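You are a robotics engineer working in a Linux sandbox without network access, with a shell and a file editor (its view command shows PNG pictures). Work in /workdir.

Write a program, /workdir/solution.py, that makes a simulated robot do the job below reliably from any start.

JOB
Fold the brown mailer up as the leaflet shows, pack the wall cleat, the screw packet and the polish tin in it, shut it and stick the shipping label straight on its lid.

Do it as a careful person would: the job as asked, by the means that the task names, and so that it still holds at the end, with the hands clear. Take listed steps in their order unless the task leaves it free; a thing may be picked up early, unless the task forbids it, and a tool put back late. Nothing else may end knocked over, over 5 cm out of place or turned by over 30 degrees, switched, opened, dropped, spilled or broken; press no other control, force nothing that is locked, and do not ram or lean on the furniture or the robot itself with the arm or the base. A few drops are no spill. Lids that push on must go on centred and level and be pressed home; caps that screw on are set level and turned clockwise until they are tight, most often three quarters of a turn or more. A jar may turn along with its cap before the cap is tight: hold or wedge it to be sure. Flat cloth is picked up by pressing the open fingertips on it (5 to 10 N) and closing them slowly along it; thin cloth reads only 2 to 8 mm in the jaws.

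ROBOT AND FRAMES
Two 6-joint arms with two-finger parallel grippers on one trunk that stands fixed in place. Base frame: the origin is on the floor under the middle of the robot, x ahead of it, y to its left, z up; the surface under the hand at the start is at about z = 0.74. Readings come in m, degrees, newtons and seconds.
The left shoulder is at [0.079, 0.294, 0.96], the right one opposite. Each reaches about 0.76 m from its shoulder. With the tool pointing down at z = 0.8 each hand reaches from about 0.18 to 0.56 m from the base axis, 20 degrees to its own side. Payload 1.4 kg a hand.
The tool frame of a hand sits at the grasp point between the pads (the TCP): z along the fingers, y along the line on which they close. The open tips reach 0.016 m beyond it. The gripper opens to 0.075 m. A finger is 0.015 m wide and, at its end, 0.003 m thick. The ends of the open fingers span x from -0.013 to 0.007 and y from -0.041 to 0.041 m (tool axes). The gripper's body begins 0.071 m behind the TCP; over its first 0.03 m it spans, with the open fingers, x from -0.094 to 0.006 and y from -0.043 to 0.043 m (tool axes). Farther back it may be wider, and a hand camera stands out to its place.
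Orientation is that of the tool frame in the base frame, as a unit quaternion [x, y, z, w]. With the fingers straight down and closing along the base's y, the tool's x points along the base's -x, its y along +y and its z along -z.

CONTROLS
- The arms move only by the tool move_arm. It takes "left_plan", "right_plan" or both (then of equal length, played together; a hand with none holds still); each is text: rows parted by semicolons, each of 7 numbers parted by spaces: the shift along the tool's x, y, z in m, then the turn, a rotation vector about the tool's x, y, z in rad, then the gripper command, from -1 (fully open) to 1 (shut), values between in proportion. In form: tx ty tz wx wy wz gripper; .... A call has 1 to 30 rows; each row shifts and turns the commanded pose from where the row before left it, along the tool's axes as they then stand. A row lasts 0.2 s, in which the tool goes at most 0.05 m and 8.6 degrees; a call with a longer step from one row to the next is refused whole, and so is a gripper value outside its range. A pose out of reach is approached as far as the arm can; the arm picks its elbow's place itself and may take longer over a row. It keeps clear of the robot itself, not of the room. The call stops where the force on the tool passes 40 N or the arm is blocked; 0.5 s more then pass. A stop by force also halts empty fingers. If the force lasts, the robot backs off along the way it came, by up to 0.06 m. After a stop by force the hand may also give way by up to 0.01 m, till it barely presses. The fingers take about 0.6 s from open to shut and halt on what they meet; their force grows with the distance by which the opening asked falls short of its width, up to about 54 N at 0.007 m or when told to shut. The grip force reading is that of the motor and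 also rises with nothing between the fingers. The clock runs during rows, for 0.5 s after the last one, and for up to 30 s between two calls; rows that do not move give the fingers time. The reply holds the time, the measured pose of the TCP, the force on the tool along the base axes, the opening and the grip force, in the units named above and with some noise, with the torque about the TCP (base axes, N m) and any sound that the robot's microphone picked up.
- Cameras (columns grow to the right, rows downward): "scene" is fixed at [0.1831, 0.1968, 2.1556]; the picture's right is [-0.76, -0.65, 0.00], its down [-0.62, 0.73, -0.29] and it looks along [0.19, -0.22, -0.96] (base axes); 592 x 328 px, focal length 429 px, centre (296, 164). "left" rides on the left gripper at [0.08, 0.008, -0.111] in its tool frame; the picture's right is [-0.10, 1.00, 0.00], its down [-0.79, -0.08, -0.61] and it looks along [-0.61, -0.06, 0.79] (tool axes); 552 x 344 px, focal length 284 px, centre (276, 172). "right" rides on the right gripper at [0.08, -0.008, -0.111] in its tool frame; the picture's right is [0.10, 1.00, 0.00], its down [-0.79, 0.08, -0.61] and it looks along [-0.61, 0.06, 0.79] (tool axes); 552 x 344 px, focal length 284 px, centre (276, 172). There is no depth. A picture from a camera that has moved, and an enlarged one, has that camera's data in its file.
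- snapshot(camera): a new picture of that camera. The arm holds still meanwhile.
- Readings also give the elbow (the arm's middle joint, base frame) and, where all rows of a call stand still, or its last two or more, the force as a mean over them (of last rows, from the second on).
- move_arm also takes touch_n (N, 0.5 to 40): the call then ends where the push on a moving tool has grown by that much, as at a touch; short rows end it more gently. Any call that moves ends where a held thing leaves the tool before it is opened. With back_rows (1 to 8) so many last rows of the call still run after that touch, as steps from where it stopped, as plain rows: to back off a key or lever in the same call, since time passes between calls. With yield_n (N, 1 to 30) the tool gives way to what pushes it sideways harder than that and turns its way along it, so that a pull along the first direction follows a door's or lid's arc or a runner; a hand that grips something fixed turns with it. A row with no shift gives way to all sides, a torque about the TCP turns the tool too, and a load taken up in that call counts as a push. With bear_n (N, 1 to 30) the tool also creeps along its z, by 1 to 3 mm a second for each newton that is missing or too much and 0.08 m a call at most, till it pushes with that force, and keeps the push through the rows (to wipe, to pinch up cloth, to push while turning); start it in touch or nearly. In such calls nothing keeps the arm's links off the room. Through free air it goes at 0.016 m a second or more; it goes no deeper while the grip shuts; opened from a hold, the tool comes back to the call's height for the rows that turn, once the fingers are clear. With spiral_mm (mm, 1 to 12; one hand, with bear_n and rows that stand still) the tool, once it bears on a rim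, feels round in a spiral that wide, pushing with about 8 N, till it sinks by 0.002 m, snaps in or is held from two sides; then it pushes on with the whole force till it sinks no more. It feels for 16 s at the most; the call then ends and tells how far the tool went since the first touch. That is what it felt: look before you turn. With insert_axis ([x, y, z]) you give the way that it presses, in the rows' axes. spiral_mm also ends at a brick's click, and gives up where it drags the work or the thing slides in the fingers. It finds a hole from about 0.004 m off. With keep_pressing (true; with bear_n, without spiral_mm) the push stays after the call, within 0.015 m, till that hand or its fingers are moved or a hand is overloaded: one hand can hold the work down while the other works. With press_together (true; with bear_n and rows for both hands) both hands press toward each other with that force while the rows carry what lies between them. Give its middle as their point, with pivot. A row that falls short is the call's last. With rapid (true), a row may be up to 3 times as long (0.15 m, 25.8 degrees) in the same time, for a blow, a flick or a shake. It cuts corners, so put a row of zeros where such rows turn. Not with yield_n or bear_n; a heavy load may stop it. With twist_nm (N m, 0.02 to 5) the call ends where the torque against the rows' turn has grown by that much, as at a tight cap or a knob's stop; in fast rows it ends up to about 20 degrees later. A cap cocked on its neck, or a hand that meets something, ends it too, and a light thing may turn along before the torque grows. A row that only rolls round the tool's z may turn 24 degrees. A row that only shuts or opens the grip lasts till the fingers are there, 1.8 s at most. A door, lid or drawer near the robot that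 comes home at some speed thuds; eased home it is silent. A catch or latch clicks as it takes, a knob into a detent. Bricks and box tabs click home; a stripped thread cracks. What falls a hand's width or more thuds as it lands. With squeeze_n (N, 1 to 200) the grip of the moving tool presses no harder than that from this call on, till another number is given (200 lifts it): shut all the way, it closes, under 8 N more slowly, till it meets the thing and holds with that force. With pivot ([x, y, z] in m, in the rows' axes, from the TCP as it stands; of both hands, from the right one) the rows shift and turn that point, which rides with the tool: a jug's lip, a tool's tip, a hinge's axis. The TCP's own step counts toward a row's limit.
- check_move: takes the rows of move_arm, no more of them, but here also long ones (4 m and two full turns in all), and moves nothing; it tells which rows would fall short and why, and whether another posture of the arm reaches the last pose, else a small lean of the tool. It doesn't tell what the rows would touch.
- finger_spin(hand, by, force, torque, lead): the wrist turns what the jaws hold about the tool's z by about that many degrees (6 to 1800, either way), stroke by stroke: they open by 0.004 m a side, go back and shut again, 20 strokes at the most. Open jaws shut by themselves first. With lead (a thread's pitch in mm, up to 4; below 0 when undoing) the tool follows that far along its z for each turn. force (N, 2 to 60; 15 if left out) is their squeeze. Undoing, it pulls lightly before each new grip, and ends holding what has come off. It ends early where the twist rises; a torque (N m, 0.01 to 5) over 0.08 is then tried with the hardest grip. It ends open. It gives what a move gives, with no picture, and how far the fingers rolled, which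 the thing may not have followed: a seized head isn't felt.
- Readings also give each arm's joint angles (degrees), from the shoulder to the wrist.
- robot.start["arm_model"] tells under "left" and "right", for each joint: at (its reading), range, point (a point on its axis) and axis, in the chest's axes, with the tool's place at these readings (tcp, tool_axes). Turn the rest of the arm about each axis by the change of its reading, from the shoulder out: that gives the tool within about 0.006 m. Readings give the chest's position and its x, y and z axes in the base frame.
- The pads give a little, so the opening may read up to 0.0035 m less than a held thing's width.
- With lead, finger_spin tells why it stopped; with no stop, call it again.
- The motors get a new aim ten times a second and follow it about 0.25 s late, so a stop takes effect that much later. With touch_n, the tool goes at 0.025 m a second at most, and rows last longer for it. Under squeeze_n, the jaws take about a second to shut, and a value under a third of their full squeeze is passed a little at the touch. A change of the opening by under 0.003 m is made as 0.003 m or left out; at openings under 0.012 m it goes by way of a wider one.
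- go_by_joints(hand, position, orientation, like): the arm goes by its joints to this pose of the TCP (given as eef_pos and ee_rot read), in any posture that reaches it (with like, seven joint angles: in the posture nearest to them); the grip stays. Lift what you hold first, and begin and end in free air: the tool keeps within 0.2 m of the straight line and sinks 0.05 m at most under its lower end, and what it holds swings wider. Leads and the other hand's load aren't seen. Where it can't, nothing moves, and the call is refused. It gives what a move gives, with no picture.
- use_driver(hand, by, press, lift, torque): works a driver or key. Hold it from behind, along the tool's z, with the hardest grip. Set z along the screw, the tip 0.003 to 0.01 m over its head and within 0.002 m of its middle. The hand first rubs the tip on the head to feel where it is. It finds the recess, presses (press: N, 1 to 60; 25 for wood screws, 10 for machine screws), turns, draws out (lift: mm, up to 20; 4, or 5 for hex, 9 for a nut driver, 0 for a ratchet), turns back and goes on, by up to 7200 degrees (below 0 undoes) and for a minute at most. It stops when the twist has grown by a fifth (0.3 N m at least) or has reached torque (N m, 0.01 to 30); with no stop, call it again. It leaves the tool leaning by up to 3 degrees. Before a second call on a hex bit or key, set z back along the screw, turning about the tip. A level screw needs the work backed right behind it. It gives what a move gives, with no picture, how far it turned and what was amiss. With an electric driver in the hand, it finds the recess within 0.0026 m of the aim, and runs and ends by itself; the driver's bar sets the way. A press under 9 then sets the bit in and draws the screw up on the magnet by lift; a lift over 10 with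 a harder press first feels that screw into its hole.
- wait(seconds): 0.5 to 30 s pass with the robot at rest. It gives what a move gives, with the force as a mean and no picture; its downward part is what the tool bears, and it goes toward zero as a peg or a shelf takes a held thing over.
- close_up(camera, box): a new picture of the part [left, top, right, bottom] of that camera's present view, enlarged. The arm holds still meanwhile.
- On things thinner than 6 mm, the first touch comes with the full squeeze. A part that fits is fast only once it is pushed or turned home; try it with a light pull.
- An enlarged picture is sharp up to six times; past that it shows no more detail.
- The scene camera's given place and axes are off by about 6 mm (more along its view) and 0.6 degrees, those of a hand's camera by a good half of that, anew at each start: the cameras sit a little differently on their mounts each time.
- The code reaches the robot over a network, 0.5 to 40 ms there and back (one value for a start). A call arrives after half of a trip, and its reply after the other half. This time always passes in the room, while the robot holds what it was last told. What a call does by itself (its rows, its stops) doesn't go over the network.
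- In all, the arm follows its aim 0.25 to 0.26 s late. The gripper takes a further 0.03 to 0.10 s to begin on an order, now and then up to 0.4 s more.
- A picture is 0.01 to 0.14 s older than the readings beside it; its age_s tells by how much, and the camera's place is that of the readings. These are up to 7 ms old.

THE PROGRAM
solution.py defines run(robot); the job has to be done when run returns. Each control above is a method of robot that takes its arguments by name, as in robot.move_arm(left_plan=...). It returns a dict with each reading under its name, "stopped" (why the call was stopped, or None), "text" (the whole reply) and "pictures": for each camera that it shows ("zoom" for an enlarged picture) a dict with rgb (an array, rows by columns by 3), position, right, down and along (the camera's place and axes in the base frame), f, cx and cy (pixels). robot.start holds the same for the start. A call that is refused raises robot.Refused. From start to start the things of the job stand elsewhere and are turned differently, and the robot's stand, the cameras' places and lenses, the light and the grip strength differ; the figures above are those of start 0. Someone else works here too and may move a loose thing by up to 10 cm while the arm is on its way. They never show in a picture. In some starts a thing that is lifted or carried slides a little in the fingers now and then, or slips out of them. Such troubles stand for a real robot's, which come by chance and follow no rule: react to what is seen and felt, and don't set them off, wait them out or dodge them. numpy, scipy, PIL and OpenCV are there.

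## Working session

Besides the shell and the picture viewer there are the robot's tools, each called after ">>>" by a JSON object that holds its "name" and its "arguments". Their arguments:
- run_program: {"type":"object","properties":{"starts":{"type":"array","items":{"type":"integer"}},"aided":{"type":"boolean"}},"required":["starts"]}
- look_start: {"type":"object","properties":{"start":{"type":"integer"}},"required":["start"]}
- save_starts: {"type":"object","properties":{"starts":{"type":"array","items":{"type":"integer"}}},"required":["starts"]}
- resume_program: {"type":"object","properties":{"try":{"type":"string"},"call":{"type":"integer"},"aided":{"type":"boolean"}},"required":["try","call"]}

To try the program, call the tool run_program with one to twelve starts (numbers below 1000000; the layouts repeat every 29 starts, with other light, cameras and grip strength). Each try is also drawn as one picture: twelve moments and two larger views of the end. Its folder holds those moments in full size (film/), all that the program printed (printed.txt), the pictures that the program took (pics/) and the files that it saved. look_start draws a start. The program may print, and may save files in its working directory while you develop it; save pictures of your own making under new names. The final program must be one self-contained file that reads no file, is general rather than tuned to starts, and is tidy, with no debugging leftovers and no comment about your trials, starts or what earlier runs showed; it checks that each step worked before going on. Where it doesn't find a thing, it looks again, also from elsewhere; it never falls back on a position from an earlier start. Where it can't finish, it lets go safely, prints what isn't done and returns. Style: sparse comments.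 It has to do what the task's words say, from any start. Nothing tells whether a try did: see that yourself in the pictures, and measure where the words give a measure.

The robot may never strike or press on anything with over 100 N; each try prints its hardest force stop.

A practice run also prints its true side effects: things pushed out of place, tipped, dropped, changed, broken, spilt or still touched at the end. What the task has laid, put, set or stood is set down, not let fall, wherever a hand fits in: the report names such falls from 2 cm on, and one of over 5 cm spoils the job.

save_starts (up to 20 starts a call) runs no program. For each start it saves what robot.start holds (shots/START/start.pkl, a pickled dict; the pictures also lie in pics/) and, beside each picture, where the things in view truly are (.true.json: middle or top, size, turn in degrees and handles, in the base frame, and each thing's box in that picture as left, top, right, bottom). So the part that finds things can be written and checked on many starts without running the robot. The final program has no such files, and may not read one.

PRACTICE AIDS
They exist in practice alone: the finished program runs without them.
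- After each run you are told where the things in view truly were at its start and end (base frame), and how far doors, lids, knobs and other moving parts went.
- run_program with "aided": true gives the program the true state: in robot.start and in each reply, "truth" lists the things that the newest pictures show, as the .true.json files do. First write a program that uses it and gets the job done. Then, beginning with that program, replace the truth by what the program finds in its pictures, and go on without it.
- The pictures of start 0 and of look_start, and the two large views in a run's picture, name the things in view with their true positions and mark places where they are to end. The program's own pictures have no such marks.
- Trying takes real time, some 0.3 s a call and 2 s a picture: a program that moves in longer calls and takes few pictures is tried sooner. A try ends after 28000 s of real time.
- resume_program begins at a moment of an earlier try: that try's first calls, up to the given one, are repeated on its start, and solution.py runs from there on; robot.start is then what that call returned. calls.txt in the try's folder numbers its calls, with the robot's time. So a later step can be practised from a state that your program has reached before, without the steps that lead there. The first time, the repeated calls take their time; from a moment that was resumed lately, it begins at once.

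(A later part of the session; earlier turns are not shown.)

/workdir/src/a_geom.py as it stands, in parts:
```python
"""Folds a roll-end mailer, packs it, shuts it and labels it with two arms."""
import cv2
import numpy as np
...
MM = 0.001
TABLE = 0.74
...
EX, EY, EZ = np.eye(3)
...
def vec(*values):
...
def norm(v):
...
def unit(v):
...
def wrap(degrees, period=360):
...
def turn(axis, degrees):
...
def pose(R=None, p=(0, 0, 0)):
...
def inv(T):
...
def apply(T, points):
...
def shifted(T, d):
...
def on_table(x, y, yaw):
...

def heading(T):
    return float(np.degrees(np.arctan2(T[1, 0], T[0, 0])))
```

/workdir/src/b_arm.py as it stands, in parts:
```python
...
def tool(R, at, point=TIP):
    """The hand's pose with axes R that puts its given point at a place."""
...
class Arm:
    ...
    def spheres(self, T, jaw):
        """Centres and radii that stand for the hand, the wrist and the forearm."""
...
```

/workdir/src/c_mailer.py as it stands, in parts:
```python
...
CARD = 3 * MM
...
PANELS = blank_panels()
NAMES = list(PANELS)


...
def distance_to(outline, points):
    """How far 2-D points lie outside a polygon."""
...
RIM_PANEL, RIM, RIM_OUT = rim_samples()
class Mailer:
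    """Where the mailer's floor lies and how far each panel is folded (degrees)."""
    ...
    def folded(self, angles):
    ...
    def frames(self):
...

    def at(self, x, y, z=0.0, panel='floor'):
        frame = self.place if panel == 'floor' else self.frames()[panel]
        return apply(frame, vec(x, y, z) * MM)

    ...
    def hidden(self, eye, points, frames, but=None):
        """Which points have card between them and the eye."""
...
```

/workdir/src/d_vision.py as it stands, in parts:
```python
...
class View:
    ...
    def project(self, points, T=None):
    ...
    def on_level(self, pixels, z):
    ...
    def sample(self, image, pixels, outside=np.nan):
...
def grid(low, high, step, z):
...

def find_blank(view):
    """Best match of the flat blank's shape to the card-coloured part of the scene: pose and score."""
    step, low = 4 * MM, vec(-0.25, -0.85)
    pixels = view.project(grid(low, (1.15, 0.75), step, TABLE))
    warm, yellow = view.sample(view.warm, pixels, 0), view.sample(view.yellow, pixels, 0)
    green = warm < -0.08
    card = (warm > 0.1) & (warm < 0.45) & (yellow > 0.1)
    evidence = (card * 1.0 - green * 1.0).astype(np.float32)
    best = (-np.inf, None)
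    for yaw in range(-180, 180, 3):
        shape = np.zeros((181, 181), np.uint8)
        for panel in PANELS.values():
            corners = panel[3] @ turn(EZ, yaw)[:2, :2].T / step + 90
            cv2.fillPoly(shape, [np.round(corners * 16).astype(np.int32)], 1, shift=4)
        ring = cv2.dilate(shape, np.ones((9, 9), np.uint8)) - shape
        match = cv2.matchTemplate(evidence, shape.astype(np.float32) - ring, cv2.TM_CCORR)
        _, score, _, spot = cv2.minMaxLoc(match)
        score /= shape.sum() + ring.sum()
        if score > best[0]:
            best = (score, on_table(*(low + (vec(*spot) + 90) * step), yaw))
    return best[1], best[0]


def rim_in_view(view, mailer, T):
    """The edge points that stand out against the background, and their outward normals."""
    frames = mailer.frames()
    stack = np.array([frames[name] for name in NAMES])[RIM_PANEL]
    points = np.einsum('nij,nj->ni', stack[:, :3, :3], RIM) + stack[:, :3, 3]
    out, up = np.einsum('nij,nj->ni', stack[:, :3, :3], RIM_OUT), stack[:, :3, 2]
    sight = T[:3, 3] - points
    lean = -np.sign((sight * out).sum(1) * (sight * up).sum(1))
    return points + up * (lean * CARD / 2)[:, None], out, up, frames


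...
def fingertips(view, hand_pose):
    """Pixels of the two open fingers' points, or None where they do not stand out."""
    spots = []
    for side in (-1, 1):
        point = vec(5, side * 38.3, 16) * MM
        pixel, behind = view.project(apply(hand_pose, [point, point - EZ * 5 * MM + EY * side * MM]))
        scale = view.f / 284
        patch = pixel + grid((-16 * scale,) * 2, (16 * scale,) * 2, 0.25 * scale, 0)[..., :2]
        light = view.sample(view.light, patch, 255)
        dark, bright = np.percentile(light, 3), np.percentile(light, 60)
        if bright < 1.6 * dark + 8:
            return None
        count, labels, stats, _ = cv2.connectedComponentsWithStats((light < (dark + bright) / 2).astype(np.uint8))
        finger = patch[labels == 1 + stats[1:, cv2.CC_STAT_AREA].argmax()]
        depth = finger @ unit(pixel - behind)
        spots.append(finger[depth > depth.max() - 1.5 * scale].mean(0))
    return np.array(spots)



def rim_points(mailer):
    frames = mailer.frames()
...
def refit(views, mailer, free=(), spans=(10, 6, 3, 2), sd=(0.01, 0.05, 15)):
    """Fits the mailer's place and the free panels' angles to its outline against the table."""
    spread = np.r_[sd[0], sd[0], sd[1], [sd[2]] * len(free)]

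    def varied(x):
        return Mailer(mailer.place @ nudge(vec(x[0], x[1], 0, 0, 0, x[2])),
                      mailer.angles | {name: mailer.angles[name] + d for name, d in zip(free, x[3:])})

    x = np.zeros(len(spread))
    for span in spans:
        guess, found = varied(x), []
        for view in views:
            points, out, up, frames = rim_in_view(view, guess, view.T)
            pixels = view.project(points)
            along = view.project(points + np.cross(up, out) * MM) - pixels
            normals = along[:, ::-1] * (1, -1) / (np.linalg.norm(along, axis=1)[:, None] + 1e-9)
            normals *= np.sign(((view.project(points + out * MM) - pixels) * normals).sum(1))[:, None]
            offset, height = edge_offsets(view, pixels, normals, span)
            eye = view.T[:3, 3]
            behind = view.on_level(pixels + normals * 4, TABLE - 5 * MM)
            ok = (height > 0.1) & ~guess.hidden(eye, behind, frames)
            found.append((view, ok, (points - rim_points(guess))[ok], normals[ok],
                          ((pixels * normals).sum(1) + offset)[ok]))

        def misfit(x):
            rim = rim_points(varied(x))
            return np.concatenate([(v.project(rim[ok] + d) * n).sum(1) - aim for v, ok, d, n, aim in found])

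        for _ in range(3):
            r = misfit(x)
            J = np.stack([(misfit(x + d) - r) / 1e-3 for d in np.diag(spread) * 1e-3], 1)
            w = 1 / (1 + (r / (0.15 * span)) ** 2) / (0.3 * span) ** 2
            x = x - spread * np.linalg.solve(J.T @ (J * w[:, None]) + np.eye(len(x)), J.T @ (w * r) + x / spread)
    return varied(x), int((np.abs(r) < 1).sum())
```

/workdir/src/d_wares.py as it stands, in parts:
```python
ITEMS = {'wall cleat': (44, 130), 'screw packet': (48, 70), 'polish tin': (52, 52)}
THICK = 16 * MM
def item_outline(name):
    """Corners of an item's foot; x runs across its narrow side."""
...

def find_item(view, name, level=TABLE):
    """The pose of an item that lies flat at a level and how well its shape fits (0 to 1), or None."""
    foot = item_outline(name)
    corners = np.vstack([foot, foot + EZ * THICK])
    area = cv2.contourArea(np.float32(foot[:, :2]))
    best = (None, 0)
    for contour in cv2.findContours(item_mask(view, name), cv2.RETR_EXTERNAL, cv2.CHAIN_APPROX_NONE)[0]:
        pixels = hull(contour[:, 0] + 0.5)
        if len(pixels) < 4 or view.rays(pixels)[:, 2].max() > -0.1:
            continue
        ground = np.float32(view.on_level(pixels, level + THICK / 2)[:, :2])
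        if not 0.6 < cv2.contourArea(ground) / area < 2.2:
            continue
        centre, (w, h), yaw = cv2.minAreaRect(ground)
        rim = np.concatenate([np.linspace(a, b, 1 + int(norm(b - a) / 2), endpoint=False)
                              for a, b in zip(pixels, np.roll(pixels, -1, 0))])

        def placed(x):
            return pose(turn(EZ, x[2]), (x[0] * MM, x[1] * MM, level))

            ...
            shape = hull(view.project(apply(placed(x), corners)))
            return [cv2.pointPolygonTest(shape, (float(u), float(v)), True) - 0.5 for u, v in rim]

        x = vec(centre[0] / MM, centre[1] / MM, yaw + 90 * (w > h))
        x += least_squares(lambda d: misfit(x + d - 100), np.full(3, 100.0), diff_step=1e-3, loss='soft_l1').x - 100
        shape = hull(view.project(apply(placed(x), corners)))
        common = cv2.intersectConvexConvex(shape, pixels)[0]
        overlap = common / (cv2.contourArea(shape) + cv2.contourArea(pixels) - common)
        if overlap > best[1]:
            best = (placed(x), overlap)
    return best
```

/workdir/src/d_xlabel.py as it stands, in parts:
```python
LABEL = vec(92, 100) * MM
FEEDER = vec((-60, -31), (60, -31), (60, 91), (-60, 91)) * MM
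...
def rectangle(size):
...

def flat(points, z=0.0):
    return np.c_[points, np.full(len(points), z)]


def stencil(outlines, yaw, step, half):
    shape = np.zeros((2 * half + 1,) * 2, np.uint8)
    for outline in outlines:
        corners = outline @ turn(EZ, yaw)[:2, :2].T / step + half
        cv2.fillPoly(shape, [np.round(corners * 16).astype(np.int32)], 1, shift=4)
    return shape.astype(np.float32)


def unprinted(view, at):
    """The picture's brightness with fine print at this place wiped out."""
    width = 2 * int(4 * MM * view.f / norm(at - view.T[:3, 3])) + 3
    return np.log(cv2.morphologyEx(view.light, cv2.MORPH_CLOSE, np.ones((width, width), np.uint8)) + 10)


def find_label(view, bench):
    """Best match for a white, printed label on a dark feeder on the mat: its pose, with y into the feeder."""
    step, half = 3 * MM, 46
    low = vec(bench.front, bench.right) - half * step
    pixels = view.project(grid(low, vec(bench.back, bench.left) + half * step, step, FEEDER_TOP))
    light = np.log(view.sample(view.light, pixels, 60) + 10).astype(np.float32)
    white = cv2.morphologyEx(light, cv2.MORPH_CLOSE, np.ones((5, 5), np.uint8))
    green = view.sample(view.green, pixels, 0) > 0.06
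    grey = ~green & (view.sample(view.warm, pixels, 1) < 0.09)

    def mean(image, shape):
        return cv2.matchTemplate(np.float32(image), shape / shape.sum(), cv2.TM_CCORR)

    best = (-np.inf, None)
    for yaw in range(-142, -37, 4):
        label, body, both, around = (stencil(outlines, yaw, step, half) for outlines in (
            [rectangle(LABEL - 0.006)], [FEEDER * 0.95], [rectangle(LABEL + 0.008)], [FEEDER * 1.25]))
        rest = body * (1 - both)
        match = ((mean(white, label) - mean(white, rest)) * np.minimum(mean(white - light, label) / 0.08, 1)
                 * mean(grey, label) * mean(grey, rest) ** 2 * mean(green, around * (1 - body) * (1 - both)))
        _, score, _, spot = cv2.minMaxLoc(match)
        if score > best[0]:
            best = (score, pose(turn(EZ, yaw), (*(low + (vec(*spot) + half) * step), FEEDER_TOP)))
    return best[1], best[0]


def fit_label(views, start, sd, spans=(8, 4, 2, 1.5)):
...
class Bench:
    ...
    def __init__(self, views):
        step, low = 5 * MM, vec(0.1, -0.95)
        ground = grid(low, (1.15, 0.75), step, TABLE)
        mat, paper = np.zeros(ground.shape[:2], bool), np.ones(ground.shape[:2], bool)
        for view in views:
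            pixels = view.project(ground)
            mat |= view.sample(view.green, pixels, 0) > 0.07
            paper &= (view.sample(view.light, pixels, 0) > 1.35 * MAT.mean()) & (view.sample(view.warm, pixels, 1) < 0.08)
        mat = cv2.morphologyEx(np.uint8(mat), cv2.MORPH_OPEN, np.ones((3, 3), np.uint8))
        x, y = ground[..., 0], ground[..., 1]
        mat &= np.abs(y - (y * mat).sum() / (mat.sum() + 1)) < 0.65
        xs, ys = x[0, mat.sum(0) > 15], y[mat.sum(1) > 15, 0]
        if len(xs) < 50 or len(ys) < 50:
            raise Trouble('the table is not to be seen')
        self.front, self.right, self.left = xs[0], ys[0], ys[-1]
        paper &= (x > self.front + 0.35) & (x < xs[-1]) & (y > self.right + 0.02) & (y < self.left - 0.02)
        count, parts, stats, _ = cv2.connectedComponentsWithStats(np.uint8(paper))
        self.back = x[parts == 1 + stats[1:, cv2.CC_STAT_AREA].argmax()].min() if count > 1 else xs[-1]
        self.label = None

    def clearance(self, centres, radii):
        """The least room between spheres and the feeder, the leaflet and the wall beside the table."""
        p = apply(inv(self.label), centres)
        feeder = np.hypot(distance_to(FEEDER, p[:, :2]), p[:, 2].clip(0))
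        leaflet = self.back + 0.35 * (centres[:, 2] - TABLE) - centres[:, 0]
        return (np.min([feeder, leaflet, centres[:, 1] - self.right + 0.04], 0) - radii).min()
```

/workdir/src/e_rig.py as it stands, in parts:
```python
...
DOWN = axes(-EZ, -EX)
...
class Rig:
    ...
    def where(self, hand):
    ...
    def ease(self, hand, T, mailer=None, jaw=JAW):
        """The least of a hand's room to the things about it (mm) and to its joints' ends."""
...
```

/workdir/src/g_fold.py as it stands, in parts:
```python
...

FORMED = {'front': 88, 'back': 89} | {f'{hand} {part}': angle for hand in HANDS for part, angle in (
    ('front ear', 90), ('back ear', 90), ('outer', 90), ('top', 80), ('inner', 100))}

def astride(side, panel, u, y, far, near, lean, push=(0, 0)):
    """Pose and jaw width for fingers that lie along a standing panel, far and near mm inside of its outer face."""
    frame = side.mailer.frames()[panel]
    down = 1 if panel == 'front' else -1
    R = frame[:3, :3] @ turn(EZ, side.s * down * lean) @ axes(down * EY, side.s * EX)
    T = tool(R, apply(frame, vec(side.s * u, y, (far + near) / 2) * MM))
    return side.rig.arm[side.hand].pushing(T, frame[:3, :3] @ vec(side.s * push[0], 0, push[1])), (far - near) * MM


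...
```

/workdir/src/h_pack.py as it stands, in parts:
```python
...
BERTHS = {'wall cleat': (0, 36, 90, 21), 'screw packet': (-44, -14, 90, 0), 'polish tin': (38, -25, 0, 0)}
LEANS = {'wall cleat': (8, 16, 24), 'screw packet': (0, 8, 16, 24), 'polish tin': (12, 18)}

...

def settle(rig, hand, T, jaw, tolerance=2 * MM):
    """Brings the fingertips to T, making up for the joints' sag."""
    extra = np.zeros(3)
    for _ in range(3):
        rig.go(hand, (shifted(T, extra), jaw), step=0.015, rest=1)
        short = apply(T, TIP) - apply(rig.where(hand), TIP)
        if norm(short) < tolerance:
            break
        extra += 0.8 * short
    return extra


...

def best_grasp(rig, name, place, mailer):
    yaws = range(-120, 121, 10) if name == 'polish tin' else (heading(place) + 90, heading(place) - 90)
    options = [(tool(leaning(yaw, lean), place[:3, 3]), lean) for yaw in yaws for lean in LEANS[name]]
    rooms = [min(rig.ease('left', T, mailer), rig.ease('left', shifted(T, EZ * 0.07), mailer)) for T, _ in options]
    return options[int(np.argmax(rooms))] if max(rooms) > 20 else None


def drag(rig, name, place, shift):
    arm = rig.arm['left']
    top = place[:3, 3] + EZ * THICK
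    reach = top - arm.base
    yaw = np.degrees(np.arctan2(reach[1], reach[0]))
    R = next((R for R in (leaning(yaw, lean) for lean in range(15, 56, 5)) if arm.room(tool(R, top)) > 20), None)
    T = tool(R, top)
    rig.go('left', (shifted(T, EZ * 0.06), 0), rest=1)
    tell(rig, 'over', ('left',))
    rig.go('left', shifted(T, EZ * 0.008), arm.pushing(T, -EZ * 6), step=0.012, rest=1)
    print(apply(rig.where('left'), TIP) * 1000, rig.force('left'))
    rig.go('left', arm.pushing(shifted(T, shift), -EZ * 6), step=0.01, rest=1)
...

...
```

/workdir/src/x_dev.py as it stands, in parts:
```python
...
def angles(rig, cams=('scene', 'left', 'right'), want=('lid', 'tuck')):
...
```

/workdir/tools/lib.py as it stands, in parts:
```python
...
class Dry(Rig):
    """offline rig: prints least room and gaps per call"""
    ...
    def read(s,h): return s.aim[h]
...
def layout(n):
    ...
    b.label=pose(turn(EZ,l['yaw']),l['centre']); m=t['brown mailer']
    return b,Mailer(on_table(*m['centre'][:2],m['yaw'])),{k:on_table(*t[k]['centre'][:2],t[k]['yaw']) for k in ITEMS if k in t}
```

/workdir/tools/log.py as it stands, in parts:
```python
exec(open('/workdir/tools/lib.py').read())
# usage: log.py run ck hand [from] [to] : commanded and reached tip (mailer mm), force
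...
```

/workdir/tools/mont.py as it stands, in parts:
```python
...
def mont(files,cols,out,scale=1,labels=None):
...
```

```bash
cd /workdir; cp -r src /tmp/src_bak1; python3 - <<'E'
p='src/d_xlabel.py'; s=open(p).read()
a=s.index('    def clearance(self')
s=s[:a]+'''    def holds(self, place):
        return self.front - 0.02 < place[0, 3] < self.back + 0.2 and self.right < place[1, 3] < self.left + 0.02

    def clearance(self, centres, radii):
        """The least room between spheres and the feeder, the leaflet and what stands on either side of the table."""
        x, y, z = centres.T
        rooms = [self.back + 0.35 * (z - TABLE) - x, y - self.right + 0.025,
                 np.max([self.left + 0.05 - y, self.front - 0.02 - x, z - np.where(x > 0.55, 1.0, 0.89)], 0)]
        if self.label is not None:
            p = apply(inv(self.label), centres)
            rooms.append(np.hypot(distance_to(FEEDER, p[:, :2]), p[:, 2].clip(0)))
        return (np.min(rooms, 0) - radii).min()
'''
s=s.replace("        self.label = None\n","        self.label, self.items = None, {}\n")
open(p,'w').write(s)

p='src/d_vision.py'; s=open(p).read()
a=s.index('def find_blank'); b=s.index('def rim_in_view')
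s=s[:a]+'''def stencil(outlines, yaw, step, half):
    shape = np.zeros((2 * half + 1,) * 2, np.uint8)
    for outline in outlines:
        corners = outline @ turn(EZ, yaw)[:2, :2].T / step + half
        cv2.fillPoly(shape, [np.round(corners * 16).astype(np.int32)], 1, shift=4)
    return shape.astype(np.float32)


def card_evidence(view, points):
    """1 where the picture shows card at these points, -1 where it shows the mat."""
    pixels = view.project(points)
    warm, yellow = view.sample(view.warm, pixels, 0), view.sample(view.yellow, pixels, 0)
    return np.float32((warm > 0.08) & (warm < 0.32) & (yellow > 0.1)) - (warm < -0.08)


def shadows(view, mailer):
    """What each panel covers of the table for this camera, from the mailer's middle."""
    return {name: (view.on_level(view.project(corners), TABLE) - mailer.place[:3, 3])[:, :2]
            for name, corners in mailer.corners().items()}


def find_mailer(view, mailer, turns):
    """Best match of the mailer's shape, turned by one of these angles, to the card in view; and its score."""
    step, low, half = 4 * MM, vec(-0.3, -0.95), 100
    evidence = card_evidence(view, grid(low, (1.2, 0.85), step, TABLE))
    best = (None, -np.inf)
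    for angle in turns:
        place = mailer.place @ pose(turn(EZ, angle))
        shape = stencil(shadows(view, Mailer(place, mailer.angles)).values(), 0, step, half)
        ring = cv2.dilate(shape, np.ones((9, 9), np.uint8)) - shape
        _, score, _, spot = cv2.minMaxLoc(cv2.matchTemplate(evidence, shape - ring, cv2.TM_CCORR))
        score /= shape.sum() + ring.sum()
        if score > best[1]:
            best = (Mailer(on_table(*(low + (vec(*spot) + half) * step), heading(place)), mailer.angles), score)
    return best


def fold_angle(view, mailer, name, angles):
    """The angle of a panel that best explains where card is seen; of equally good ones, the nearest to the expected."""
    step, half = 2 * MM, 200
    evidence = card_evidence(view, grid((-half * step,) * 2, ((half + 0.5) * step,) * 2, step, 0) + mailer.place[:3, 3])
    evidence -= 0.4 * (evidence == 0)
    return max(angles, key=lambda angle: (stencil(shadows(view, mailer.folded({name: angle})).values(), 0, step, half)
                                          * evidence).sum() - 1.5 * abs(angle - mailer.angles[name]))


'''+s[b:]
s=s.replace("    return np.array(spots)\n\n\n\ndef","    return np.array(spots)\n\n\ndef")
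s=s.replace('''        guess, found = varied(x), []
''','''        guess, found, expected = varied(x), [], 0
''').replace('''            ok = (height > 0.1) & ~guess.hidden(eye, behind, frames)
''','''            ok = ~guess.hidden(eye, behind, frames)
            expected += ok.sum()
            ok &= height > 0.1
''').replace("    return varied(x), int((np.abs(r) < 1).sum())","    return varied(x), (np.abs(r) < 1.2).sum() / (expected + 1)")
s=s.replace("to its outline against the table.\"\"\"","to its outline; also the share of it that fits.\"\"\"")
open(p,'w').write(s)

p='src/d_xlabel.py'; s=open(p).read()
a=s.index('def flat('); b=s.index('def unprinted')
s=s[:a]+s[b:]
open(p,'w').write(s)
p='src/a_geom.py'; s=open(p).read()
s=s.replace("def heading(T):","def flat(points, z=0.0):\n    return np.c_[points, np.full(len(points), z)]\n\n\ndef heading(T):")
open(p,'w').write(s)
p='src/c_mailer.py'; s=open(p).read()
s=s.replace("    def at(self, x, y","    def corners(self):\n        return {name: apply(frame, flat(PANELS[name][3], CARD / 2)) for name, frame in self.frames().items()}\n\n    def at(self, x, y")
open(p,'w').write(s)
p='src/d_wares.py'; s=open(p).read()
s=s.replace("def find_item(view, name, level=TABLE):","def find_item(view, name, bench):").replace("lies flat at a level and","lies flat on the table and").replace("level + THICK","TABLE + THICK").replace("(x[0] * MM, x[1] * MM, level)","(x[0] * MM, x[1] * MM, TABLE)").replace("if overlap > best[1]:","if overlap > best[1] and bench.holds(placed(x)):")
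open(p,'w').write(s)
E
cat > src/f_plan.py <<'E'


# ---------------------------------------------------------------- laying out the work

PIVOT = vec(0, 60, 0) * MM  # the flat blank turns about this point in the least room
LEANS = {'wall cleat': (8, 16, 24), 'screw packet': (0, 8, 16, 24), 'polish tin': (12, 18)}


class Ground:
    """A map of how far each place on the table is from some outlines."""

    STEP, LOW = 3 * MM, vec(0, -0.8)

    def __init__(self, outlines):
        free = np.ones((500, 340), np.uint8)
        for outline in outlines:
            cv2.fillPoly(free, [np.round((outline[:, :2] - self.LOW) / self.STEP).astype(np.int32)], 0)
        self.map = cv2.distanceTransform(free, cv2.DIST_L2, 5) * self.STEP

    def room(self, points):
        cells = (points[:, :2] - self.LOW) / self.STEP
        return map_coordinates(self.map, cells.T[::-1], order=1, mode='nearest').min(initial=1)


def footprint(name, place):
    corners = apply(place, item_outline(name))
    return np.concatenate([np.linspace(a, b, 1 + int(norm(b - a) / 0.012), endpoint=False)
                           for a, b in zip(corners, np.roll(corners, -1, 0))])


def others(bench, name):
    return [footprint(other, place) for other, place in bench.items.items() if other != name]


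def lying(mailer):
    return [corners for corners in mailer.corners().values() if corners[:, 2].min() < TABLE + THICK]


class Stations:
    """Where the mailer lies for each stage of the job."""

    def __init__(self, bench):
        feeder = apply(bench.label, flat(np.vstack([FEEDER, rectangle(LABEL)])))[:, 1].max()
        x = max(0.365, bench.front + 0.06)
        y = min(max(0, feeder + 0.275), bench.left - 0.355)
        self.flat = on_table(min(x, bench.back - 0.345), y, -90)
        self.folding = on_table(x, y, -90)
        self.last_wall = on_table(x + 0.01, max(y + 0.06, feeder + 0.375), -90)
        self.packing = on_table(x + 0.005, max(y - 0.04, feeder + 0.2, -0.11), -70)
        self.shutting = on_table(0.378, max(0, feeder + 0.28), -90)


def blank_route(bench, start, goal):
    """Places along which the flat blank gets to its goal with most room and least disturbance."""
    a, b = apply(start, PIVOT), apply(goal, PIVOT)
    shortest = wrap(heading(goal) - heading(start))
    items = Ground(others(bench, None))
    best = (-np.inf, None)
    for angle, x, y, early in itertools.product({shortest, shortest - 360 * np.sign(shortest)}, (0, 0.03, 0.06),
                                                (0, -0.02, 0.02), (0, 0.5, 1)):
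        if abs(angle) > 250:
            continue
        via = b + vec(x, y, 0)
        first = np.sign(angle) * min(abs(angle), 50) * early
        stages = [(a, 0), (via, first), (via, angle), (b, angle)]
        route = [start]
        for (p, u), (q, v) in zip(stages, stages[1:]):
            count = int(np.ceil(max(norm(q - p) / 0.02, abs(v - u) / 6)))
            route += [tool(turn(EZ, u + t * (v - u)) @ start[:3, :3], p + t * (q - p), PIVOT)
                      for t in np.linspace(0, 1, count + 1)[1:]]
        rims = [apply(place, RIM[::3]) for place in route[1:] or route]
        room = min(min(bench.clearance(rim, 0), rim[:, 0].min() - 0.11, bench.left + 0.01 - rim[:, 1].max()) for rim in rims)
        score = 10 * min(room, 0.02) + min(items.room(np.vstack(rims)), 0.02) - 0.002 * len(route)
        if score > best[0]:
            best = (score, route, room)
    print('route', len(best[1]), round(best[2] * 1000))
    return best[1]


def leaning(yaw, lean):
    """Hand axes with the fingers leaning toward a heading, closing level and across it."""
    return turn(EZ, yaw) @ turn(EY, -lean) @ DOWN


def grasp_room(rig, name, T, mailer, ground):
    """How much room the left hand has to come down round an item (mm)."""
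    jaw = ITEMS[name][0] * MM + 0.02
    points = rig.arm['left'].spheres(T, jaw)[0]
    crowd = 20 + (ground.room(points[points[:, 2] < TABLE + THICK + 4 * MM]) - 4 * MM) / MM
    return min(rig.ease('left', T, mailer, jaw), rig.ease('left', shifted(T, EZ * 0.07), mailer), 4 * crowd - 60)


def best_grasp(rig, name, place, mailer, leans):
    """The roomiest pose in which the left hand takes an item, with its lean; or None."""
    ground = Ground(others(rig.bench, name) + lying(mailer))
    yaws = range(-105, 106, 15) if name == 'polish tin' else (heading(place) + 90, heading(place) - 90)
    options = [(tool(leaning(yaw, lean), place[:3, 3]), lean) for yaw in yaws for lean in leans]
    rooms = [min(grasp_room(rig, name, T, mailer, ground), 60) - 0.2 * lean for T, lean in options]
    return options[int(np.argmax(rooms))] if max(rooms) > 12 else None


def well_placed(rig, name, place, swept, box):
    return swept.room(footprint(name, place)) > 0.025 and best_grasp(rig, name, place, box, LEANS[name]) is not None


def free_spot(rig, name, lean, mailer, swept, box):
    """A place for an item out of the blank's way, from where it can be packed; None if there is none."""
    bench, ground = rig.bench, Ground(others(rig.bench, name) + lying(mailer))
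    spots = []
    for x, y, yaw in itertools.product(np.arange(bench.front + 0.03, 0.62, 0.01), bench.left - np.arange(0.035, 0.3, 0.01),
                                       (0,) if name == 'polish tin' else (0, -30, 30, -60)):
        place = on_table(x, y, yaw + 90)
        foot = footprint(name, place)
        room = min(swept.room(foot) - 0.03, ground.room(foot) - 0.018, bench.left - 0.008 - foot[:, 1].max(),
                   foot[:, 0].min() - bench.front - 0.005)
        if room > 0:
            spots.append((x - 0.5 * y + abs(yaw) / 1500 - 2 * min(room, 0.01), yaw, place))
    for _, yaw, place in sorted(spots, key=lambda spot: spot[0]):
        if (grasp_room(rig, name, tool(leaning(yaw, lean), place[:3, 3]), mailer, ground) > 20
                and well_placed(rig, name, place, swept, box)):
            return place
    return None


def drag_end(rig, name, place, mailer):
    """The nearest place within the hand's reach to which an item can slide in a straight line; or None."""
    ground = Ground(others(rig.bench, name) + lying(mailer))
    foot = footprint(name, place)
    least = min(0.012, 0.7 * ground.room(foot))
    for distance in np.arange(0.04, 0.3, 0.02):
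        for angle in sorted(range(90, 271, 15), key=lambda a: abs(a - 165)):
            shift = turn(EZ, angle)[:, 0] * distance
            way = np.vstack([foot + shift * t for t in np.linspace(0, 1, 12)])
            if ground.room(way) > least and (foot + shift)[:, 1].max() < rig.bench.left - 0.01 and all(
                    best_grasp(rig, name, shifted(place, shift * t), mailer, LEANS[name] + (30,)) for t in (1, 1 - 0.02 / distance)):
                return shifted(place, shift)
    return None
E
sed -i 's/^import cv2$/import itertools\n\nimport cv2/' src/a_geom.py
python3 - <<'E'
p='/workdir/src/h_pack.py'; s=open(p).read()
a=s.index("LEANS = {"); b=s.index("def settle")
s=s[:a]+"\n\n"+s[b:]
a=s.index("def best_grasp"); b=s.index("def drag")
s=s[:a]+s[b:]
open(p,'w').write(s)
p='/workdir/tools/lib.py'; s=open(p).read()
s=s.replace("    return b,Mailer(on_table(*m['centre'][:2],m['yaw'])),{k:on_table(*t[k]['centre'][:2],t[k]['yaw']) for k in ITEMS if k in t}","    b.items={k:on_table(*t[k]['centre'][:2],t[k]['yaw']+90*(t[k]['size'][0]>t[k]['size'][1])) for k in ITEMS if k in t}\n    return b,Mailer(on_table(*m['centre'][:2],m['yaw'])),b.items")
open(p,'w').write(s)
E
cat > /tmp/t.py <<'E'
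exec(open('/workdir/tools/lib.py').read())
import time
ims=[]
for n in range(29):
    t0=time.time()
    b,m,items=layout(n); rig=Dry(); rig.bench=b; S=Stations(b); print(n,end=' ')
    route=blank_route(b,m.place,S.flat)
    swept=Ground([c for p in route+[S.folding] for c in Mailer(p).corners().values()])
    box=Mailer(S.packing,FORMED)
    im=np.full((200,290,3),255,np.uint8); P=lambda p:np.int32(np.c_[(0.52-p[:,1])/0.004,(0.88-p[:,0])/0.004])
    cv2.fillPoly(im,[P(vec((b.front,b.left),(b.front,b.right),(b.back,b.right),(b.back,b.left)))],(150,190,150))
    for p in route+[S.folding]:
        for c in Mailer(p).corners().values(): cv2.fillPoly(im,[P(c)],(190,210,230))
    for p,col in ((m.place,(100,100,100)),(S.flat,(0,90,160))):
        for c in Mailer(p).corners().values(): cv2.polylines(im,[P(c)],True,col)
    cv2.fillPoly(im,[P(apply(b.label,flat(FEEDER)))],(60,60,60))
    C={'wall cleat':(0,120,255),'screw packet':(255,0,0),'polish tin':(0,0,255)}
    for k,p in items.items(): cv2.polylines(im,[P(footprint(k,p))],True,C[k])
    log=[]
    for rnd in range(3):
      for k in sorted(items,key=lambda k:items[k][0,3]):
        if well_placed(rig,k,items[k],swept,box): continue
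        g=best_grasp(rig,k,items[k],m,LEANS[k]+(30,))
        if g is None:
            e=drag_end(rig,k,items[k],m)
            if e is None: log.append(k[-3:]+':NODRAG'); continue
            cv2.line(im,*map(tuple,P(vec(items[k][:2,3],e[:2,3])).tolist()),C[k]); log.append(k[-3:]+':drag%d'%(norm(e[:3,3]-items[k][:3,3])*1000)); items[k]=e
            if well_placed(rig,k,e,swept,box): continue
            g=best_grasp(rig,k,e,m,LEANS[k]+(30,))
        sp=free_spot(rig,k,g[1],m,swept,box)
        if sp is None: log.append(k[-3:]+':NOSPOT'); continue
        items[k]=sp; log.append(k[-3:]+':move')
    for k,p in items.items(): cv2.fillPoly(im,[P(footprint(k,p))],C[k])
    print('     ',np.round(S.flat[:2,3]*100),round(S.last_wall[1,3],2),round(S.packing[1,3],2),*log,'%.0fs'%(time.time()-t0)); ims.append(im)
mont(ims,5,'v/a.png',1,[str(i) for i in range(29)])
E
python3 /tmp/t.py | paste - -
```

```text
0 route 5 52	      [37.  0.] 0.06 -0.04 eat:move ket:move 1s
1 route 7 47	      [36.  0.] 0.08 -0.04 eat:move ket:drag40 1s
2 route 6 31	      [36.  0.] 0.06 -0.04 eat:move ket:move 2s
3 route 6 68	      [36. -1.] 0.05 -0.05 ket:move eat:move 1s
4 route 4 11	      [28.  1.] 0.11 -0.03 eat:NODRAG ket:move eat:NODRAG eat:NODRAG 4s
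5 route 34 21	      [36.  0.] 0.09 -0.04 eat:move ket:drag40 ket:move 2s
6 route 7 44	      [37. -2.] 0.04 -0.06 eat:move ket:NODRAG ket:NODRAG ket:NODRAG 2s
7 route 4 62	      [36.  0.] 0.06 -0.04 eat:move 1s
8 route 26 51	      [38.  0.] 0.07 -0.04 eat:move ket:drag80 ket:move 2s
9 route 3 48	      [36.  0.] 0.06 -0.04 ket:drag59 1s
10 route 9 12	      [36.  0.] 0.06 -0.04 eat:move ket:NODRAG ket:NODRAG ket:NODRAG 2s
11 route 27 25	      [36.  0.] 0.08 -0.04 eat:drag40 tin:move ket:move 2s
12 route 4 30	      [36.  0.] 0.07 -0.04 eat:move 1s
13 route 5 64	      [36. -2.] 0.04 -0.06 eat:move ket:drag80 ket:move 2s
14 route 7 11	      [33.  0.] 0.06 -0.04 eat:NODRAG tin:NODRAG eat:NODRAG tin:NODRAG eat:NODRAG tin:NODRAG 3s
15 route 21 23	      [36. -2.] 0.04 -0.06 eat:move tin:move ket:NOSPOT ket:NOSPOT ket:NOSPOT 3s
16 route 3 42	      [36.  2.] 0.12 -0.02 ket:drag59 1s
17 route 7 65	      [ 38. -12.] -0.06 -0.11 eat:move ket:drag79 ket:move tin:drag40 tin:move 3s
18 route 5 20	      [36.  0.] 0.07 -0.04 eat:move ket:drag40 1s
19 route 8 12	      [33.  0.] 0.1 -0.04 eat:NODRAG ket:move eat:NODRAG eat:NODRAG 4s
20 route 5 20	      [36.  0.] 0.06 -0.04 eat:move tin:move ket:move 2s
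21 route 5 43	      [36. -1.] 0.05 -0.05 eat:move ket:NODRAG ket:NODRAG ket:NODRAG 2s
22 route 15 36	      [36.  0.] 0.06 -0.04 eat:move ket:drag40 ket:NOSPOT ket:NOSPOT ket:NOSPOT 3s
23 route 5 16	      [31.  0.] 0.08 -0.04 eat:drag40 tin:move ket:move 2s
24 route 6 20	      [36.  0.] 0.06 -0.04 eat:move tin:move ket:move 2s
25 route 5 45	      [36.  0.] 0.06 -0.04 eat:move tin:move ket:move 2s
26 route 3 64	      [36.  0.] 0.06 -0.04 eat:move ket:drag80 tin:drag80 tin:move 4s
27 route 5 25	      [36.  1.] 0.11 -0.03 ket:NODRAG ket:NODRAG ket:NODRAG 2s
28 route 4 55	      [36.  2.] 0.12 -0.02 eat:move 1s
```

View /workdir/v/a.png

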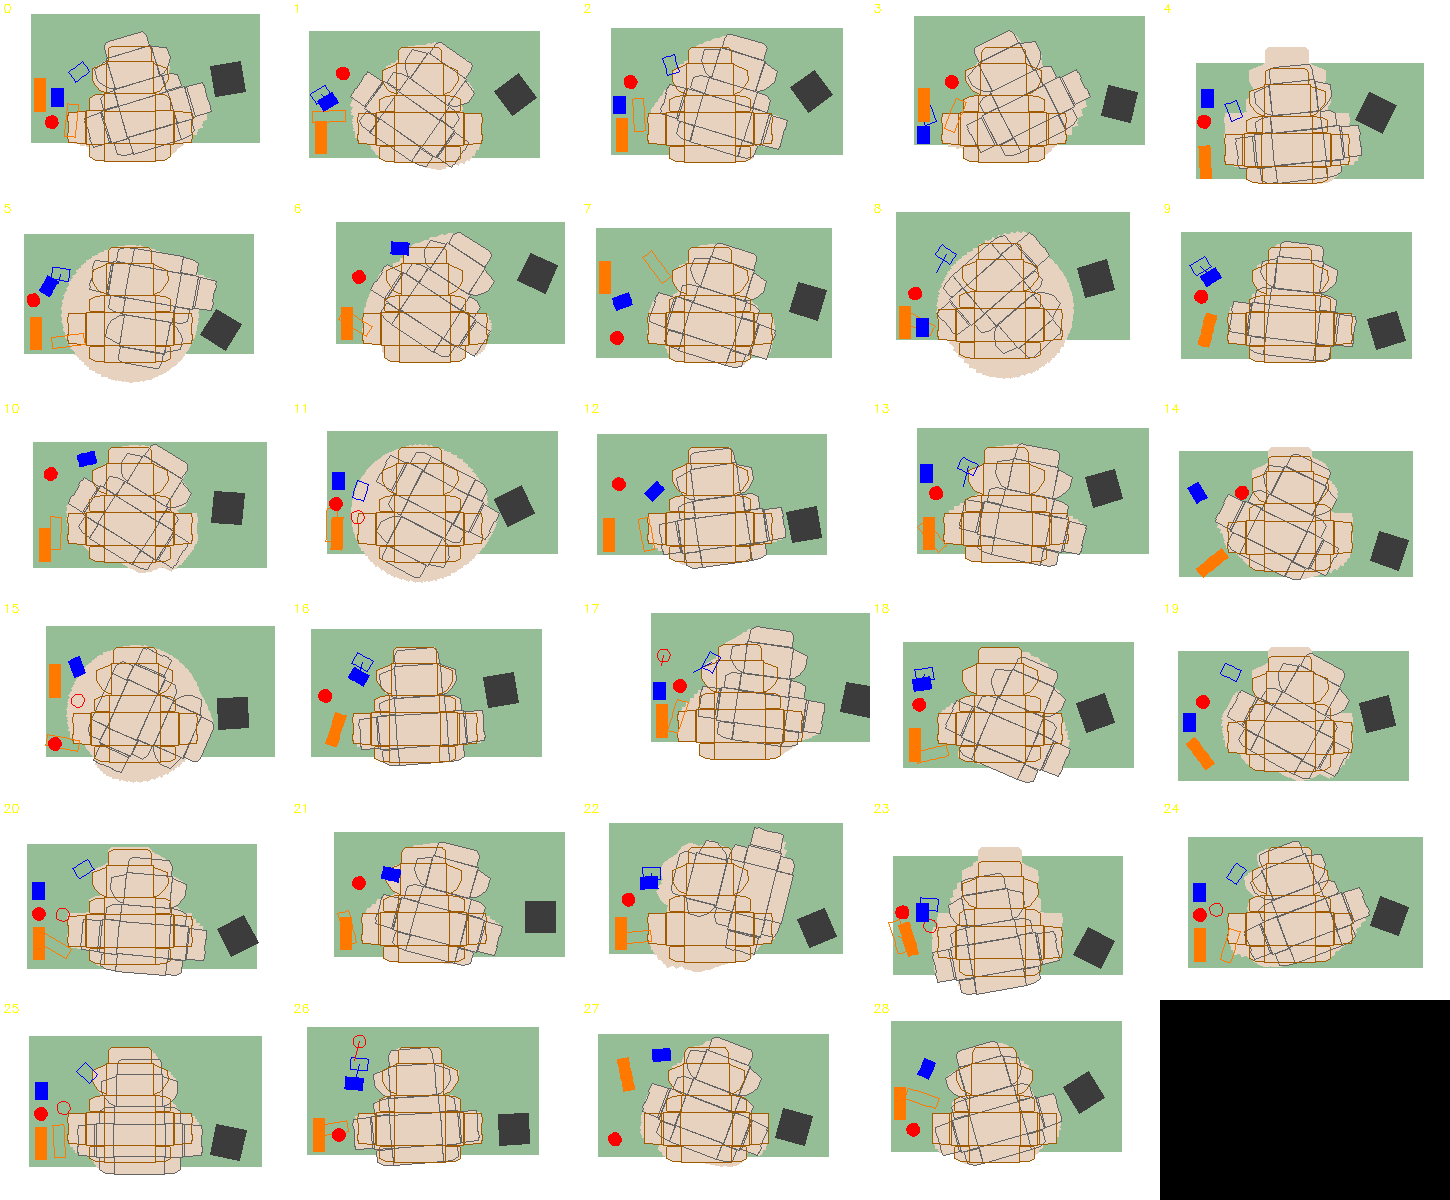

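```bash
cd /workdir; python3 - <<'E'
p='src/f_plan.py'; s=open(p).read()
s=s.replace('''        self.map = cv2.distanceTransform(free, cv2.DIST_L2, 5) * self.STEP

    def room(self, points):
        cells = (points[:, :2] - self.LOW) / self.STEP
        return map_coordinates(self.map, cells.T[::-1], order=1, mode='nearest').min(initial=1)
''','''        self.map = (cv2.distanceTransform(free, cv2.DIST_L2, 5) - cv2.distanceTransform(1 - free, cv2.DIST_L2, 5)) * self.STEP

    def room(self, points):
        """The least distance of a set of points, or of each of several sets."""
        cells = (points[..., :2] - self.LOW) / self.STEP
        return map_coordinates(self.map, [cells[..., 1], cells[..., 0]], order=1, mode='nearest').min(-1, initial=1)
''')
s=s.replace("score = 10 * min(room, 0.02) + min(items.room(np.vstack(rims)), 0.02) - 0.002 * len(route)","score = 10 * min(room, 0.02) - 0.5 * np.vstack(rims)[:, 1].max() - 0.001 * len(route)").replace("    items = Ground(others(bench, None))\n","").replace("with most room and least disturbance","with the most room")
a=s.index('def well_placed')
s=s[:a]+'''def drag_path(rig, name, place, mailer):
    """The shortest way along which an item can slide to where the hand can take it: shifts, or None."""
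    bench, step, half = rig.bench, 0.01, 30
    shifts = grid((-half * step,) * 2, ((half + 0.5) * step,) * 2, step, 0)
    feet = footprint(name, place) + shifts[:, :, None]
    room = np.min([Ground(others(bench, name) + lying(mailer)).room(feet), bench.left - feet[..., 1].max(-1),
                   feet[..., 0].min(-1) - bench.front], 0)
    least = min(room[half, half] - 2 * MM, 0.01)
    queue, seen = [(0, [(half, half)])], set()
    while queue:
        cost, cells = heapq.heappop(queue)
        here = cells[-1]
        if here in seen:
            continue
        seen.add(here)
        shift = shifts[here]
        if norm(shift) > 0.03 and room[here] > 0.015 and here[0] % 2 == here[1] % 2 == 0 and all(
                best_grasp(rig, name, shifted(place, shift - unit(shift) * lag), mailer, CARRY_LEANS) for lag in (0, 0.02)):
            return [shifts[cell] for cell in cells[:0:-2]][::-1]
        for move in itertools.product((-1, 0, 1), repeat=2):
            cell = (here[0] + move[0], here[1] + move[1])
            if cell not in seen and 0 <= min(cell) and max(cell) <= 2 * half and room[cell] > least:
                heapq.heappush(queue, (cost + norm(move) * (1 + 200 * max(0.025 - room[cell], 0)), cells + [cell]))
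    return None


class Staging:
    """Chooses how to get the items out of the blank's way, to places from where they can be packed."""

    def __init__(self, rig, mailer, route, stations):
        self.rig, self.mailer, self.box = rig, mailer, Mailer(stations.packing, FORMED)
        self.swept = Ground([corners for place in route for corners in lying(Mailer(place))])
        self.work = Ground(lying(Mailer(stations.flat)) + lying(Mailer(stations.folding)))

    def room(self, foot):
        return min(self.swept.room(foot) - 0.012, self.work.room(foot) - 0.026)

    def suits(self, name, place):
        return self.room(footprint(name, place)) > 0 and best_grasp(self.rig, name, place, self.box, LEANS[name])

    def spot(self, name, lean, before=np.inf):
        """The foremost free place along the table's left edge, or None."""
        bench = self.rig.bench
        ground, spots = Ground(others(bench, name) + lying(self.mailer)), []
        for x, y, yaw in itertools.product(np.arange(bench.front + 0.03, min(before, 0.62), 0.01),
                                           bench.left - np.arange(0.033, 0.3, 0.01), (0, -30, 30, -60)):
            place = on_table(x, y, yaw + 90)
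            foot = footprint(name, place)
            room = min(self.room(foot) - 0.005, ground.room(foot) - 0.014, bench.left - 0.005 - foot[:, 1].max(),
                       foot[:, 0].min() - bench.front - 0.003)
            if room > 0:
                spots.append((x - 0.5 * y + abs(yaw) / 1500 - 2 * min(room, 0.008), yaw, place))
        for _, yaw, place in sorted(spots, key=lambda spot: spot[0]):
            if (grasp_room(self.rig, name, tool(leaning(yaw, lean), place[:3, 3]), self.mailer, ground) > 20
                    and self.suits(name, place)):
                return place
        return None

    def next_move(self):
        """An item with the place to carry it to or the shifts to drag it by; None when nothing more helps."""
        rig, items = self.rig, self.rig.bench.items
        names = sorted(items, key=lambda name: items[name][0, 3])
        amiss = [name for name in names if not self.suits(name, items[name])]
        for name in amiss + [name for name in names if name not in amiss] * bool(amiss):
            grasp = best_grasp(rig, name, items[name], self.mailer, CARRY_LEANS)
            if grasp:
                goal = self.spot(name, grasp[1], np.inf if name in amiss else items[name][0, 3] - 0.025)
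            else:
                goal = drag_path(rig, name, items[name], self.mailer)
            if goal is not None:
                return name, goal
        return None
'''
s=s.replace("LEANS = {","CARRY_LEANS = (0, 10, 20, 30)\nLEANS = {")
open(p,'w').write(s)
p='src/a_geom.py'; s=open(p).read()
s=s.replace("import itertools","import heapq\nimport itertools"); open(p,'w').write(s)
p='src/g_fold.py'; s=open(p).read()
a=s.index("FORMED = {"); b=s.index("def astride")
F=s[a:b]; s=s[:a]+s[b:]; open(p,'w').write(s)
p='src/c_mailer.py'; s=open(p).read()
s=s.replace("NAMES = list(PANELS)\n","NAMES = list(PANELS)\n"+F.rstrip()+"\n"); open(p,'w').write(s)
E
cat > /tmp/t.py <<'E'
exec(open('/workdir/tools/lib.py').read())
import time
ims=[]
for n in map(int,sys.argv[1:] or range(29)):
    t0=time.time()
    b,m,items=layout(n); rig=Dry(); rig.bench=b; S=Stations(b); print(n,end=' ')
    route=blank_route(b,m.place,S.flat)
    G=Staging(rig,m,route,S)
    im=np.full((200,290,3),255,np.uint8); P=lambda p:np.int32(np.c_[(0.52-p[:,1])/0.004,(0.88-p[:,0])/0.004])
    cv2.fillPoly(im,[P(vec((b.front,b.left),(b.front,b.right),(b.back,b.right),(b.back,b.left)))],(150,190,150))
    for p in route+[S.folding]:
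        for c in Mailer(p).corners().values(): cv2.fillPoly(im,[P(c)],(190,210,230))
    for p,col in ((m.place,(100,100,100)),(S.flat,(0,90,160))):
        for c in Mailer(p).corners().values(): cv2.polylines(im,[P(c)],True,col)
    cv2.fillPoly(im,[P(apply(b.label,flat(FEEDER)))],(60,60,60))
    C={'wall cleat':(0,120,255),'screw packet':(255,0,0),'polish tin':(0,0,255)}
    for k,p in items.items(): cv2.polylines(im,[P(footprint(k,p))],True,C[k])
    log=[]
    for rnd in range(12):
        r=G.next_move()
        if r is None: break
        k,g=r
        if isinstance(g,list):
            cv2.polylines(im,[P(items[k][:3,3]+np.array([g[0]*0]+g))],False,C[k]); log.append(k[-3:]+':drag%d'%(norm(g[-1])*1000)); items[k]=shifted(items[k],g[-1])
        else: items[k]=g; log.append(k[-3:]+':move')
    for k,p in items.items(): cv2.fillPoly(im,[P(footprint(k,p))],C[k])
    print('  ',*log,*['BAD '+k for k in items if not G.suits(k,items[k])],'%.0fs'%(time.time()-t0)); ims.append(im)
mont(ims,5,'v/a.png',1,[str(i) for i in sys.argv[1:] or range(29)])
E
cp /tmp/t.py tools/stage.py; python3 /tmp/t.py | paste - -
```

```text
0 route 5 52	   eat:move ket:move 2s
1 route 10 57	   ket:drag39 1s
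2 route 6 31	   eat:move ket:move 2s
3 route 6 68	   ket:move eat:move 2s
4 route 4 11	   eat:drag84 eat:move ket:move 2s
5 route 34 21	   eat:move ket:drag39 ket:move 2s
6 route 7 44	   eat:move tin:move BAD screw packet 12s
7 route 4 62	   eat:move 1s
8 route 26 51	   eat:move ket:drag84 2s
9 route 3 48	   ket:drag59 ket:move 2s
10 route 9 12	   eat:move tin:move ket:drag100 8s
11 route 27 25	   eat:drag72 tin:move ket:move 3s
12 route 4 30	   eat:move 1s
13 route 5 64	   eat:move ket:drag84 ket:move 3s
14 route 8 12	   eat:drag44 eat:move tin:drag40 tin:move 4s
15 route 23 30	   eat:move tin:move ket:move 4s
16 route 3 42	   ket:drag56 1s
17 route 7 65	   eat:move ket:drag72 ket:move tin:drag39 tin:move 5s
18 route 5 20	   eat:move ket:drag39 2s
19 route 8 12	   eat:move ket:move 3s
20 route 5 20	   eat:move tin:move ket:move 4s
21 route 5 43	   eat:move tin:move ket:drag89 ket:move 8s
22 route 15 36	   eat:move ket:drag39 ket:move 2s
23 route 5 16	   eat:drag39 tin:move ket:move 4s
24 route 6 20	   eat:move tin:move ket:move 4s
25 route 5 45	   eat:move tin:move ket:move 4s
26 route 3 64	   ket:drag82 tin:drag79 tin:move 8s
27 route 5 25	   tin:move eat:move ket:drag156 14s
28 route 4 55	   eat:move 1s
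```

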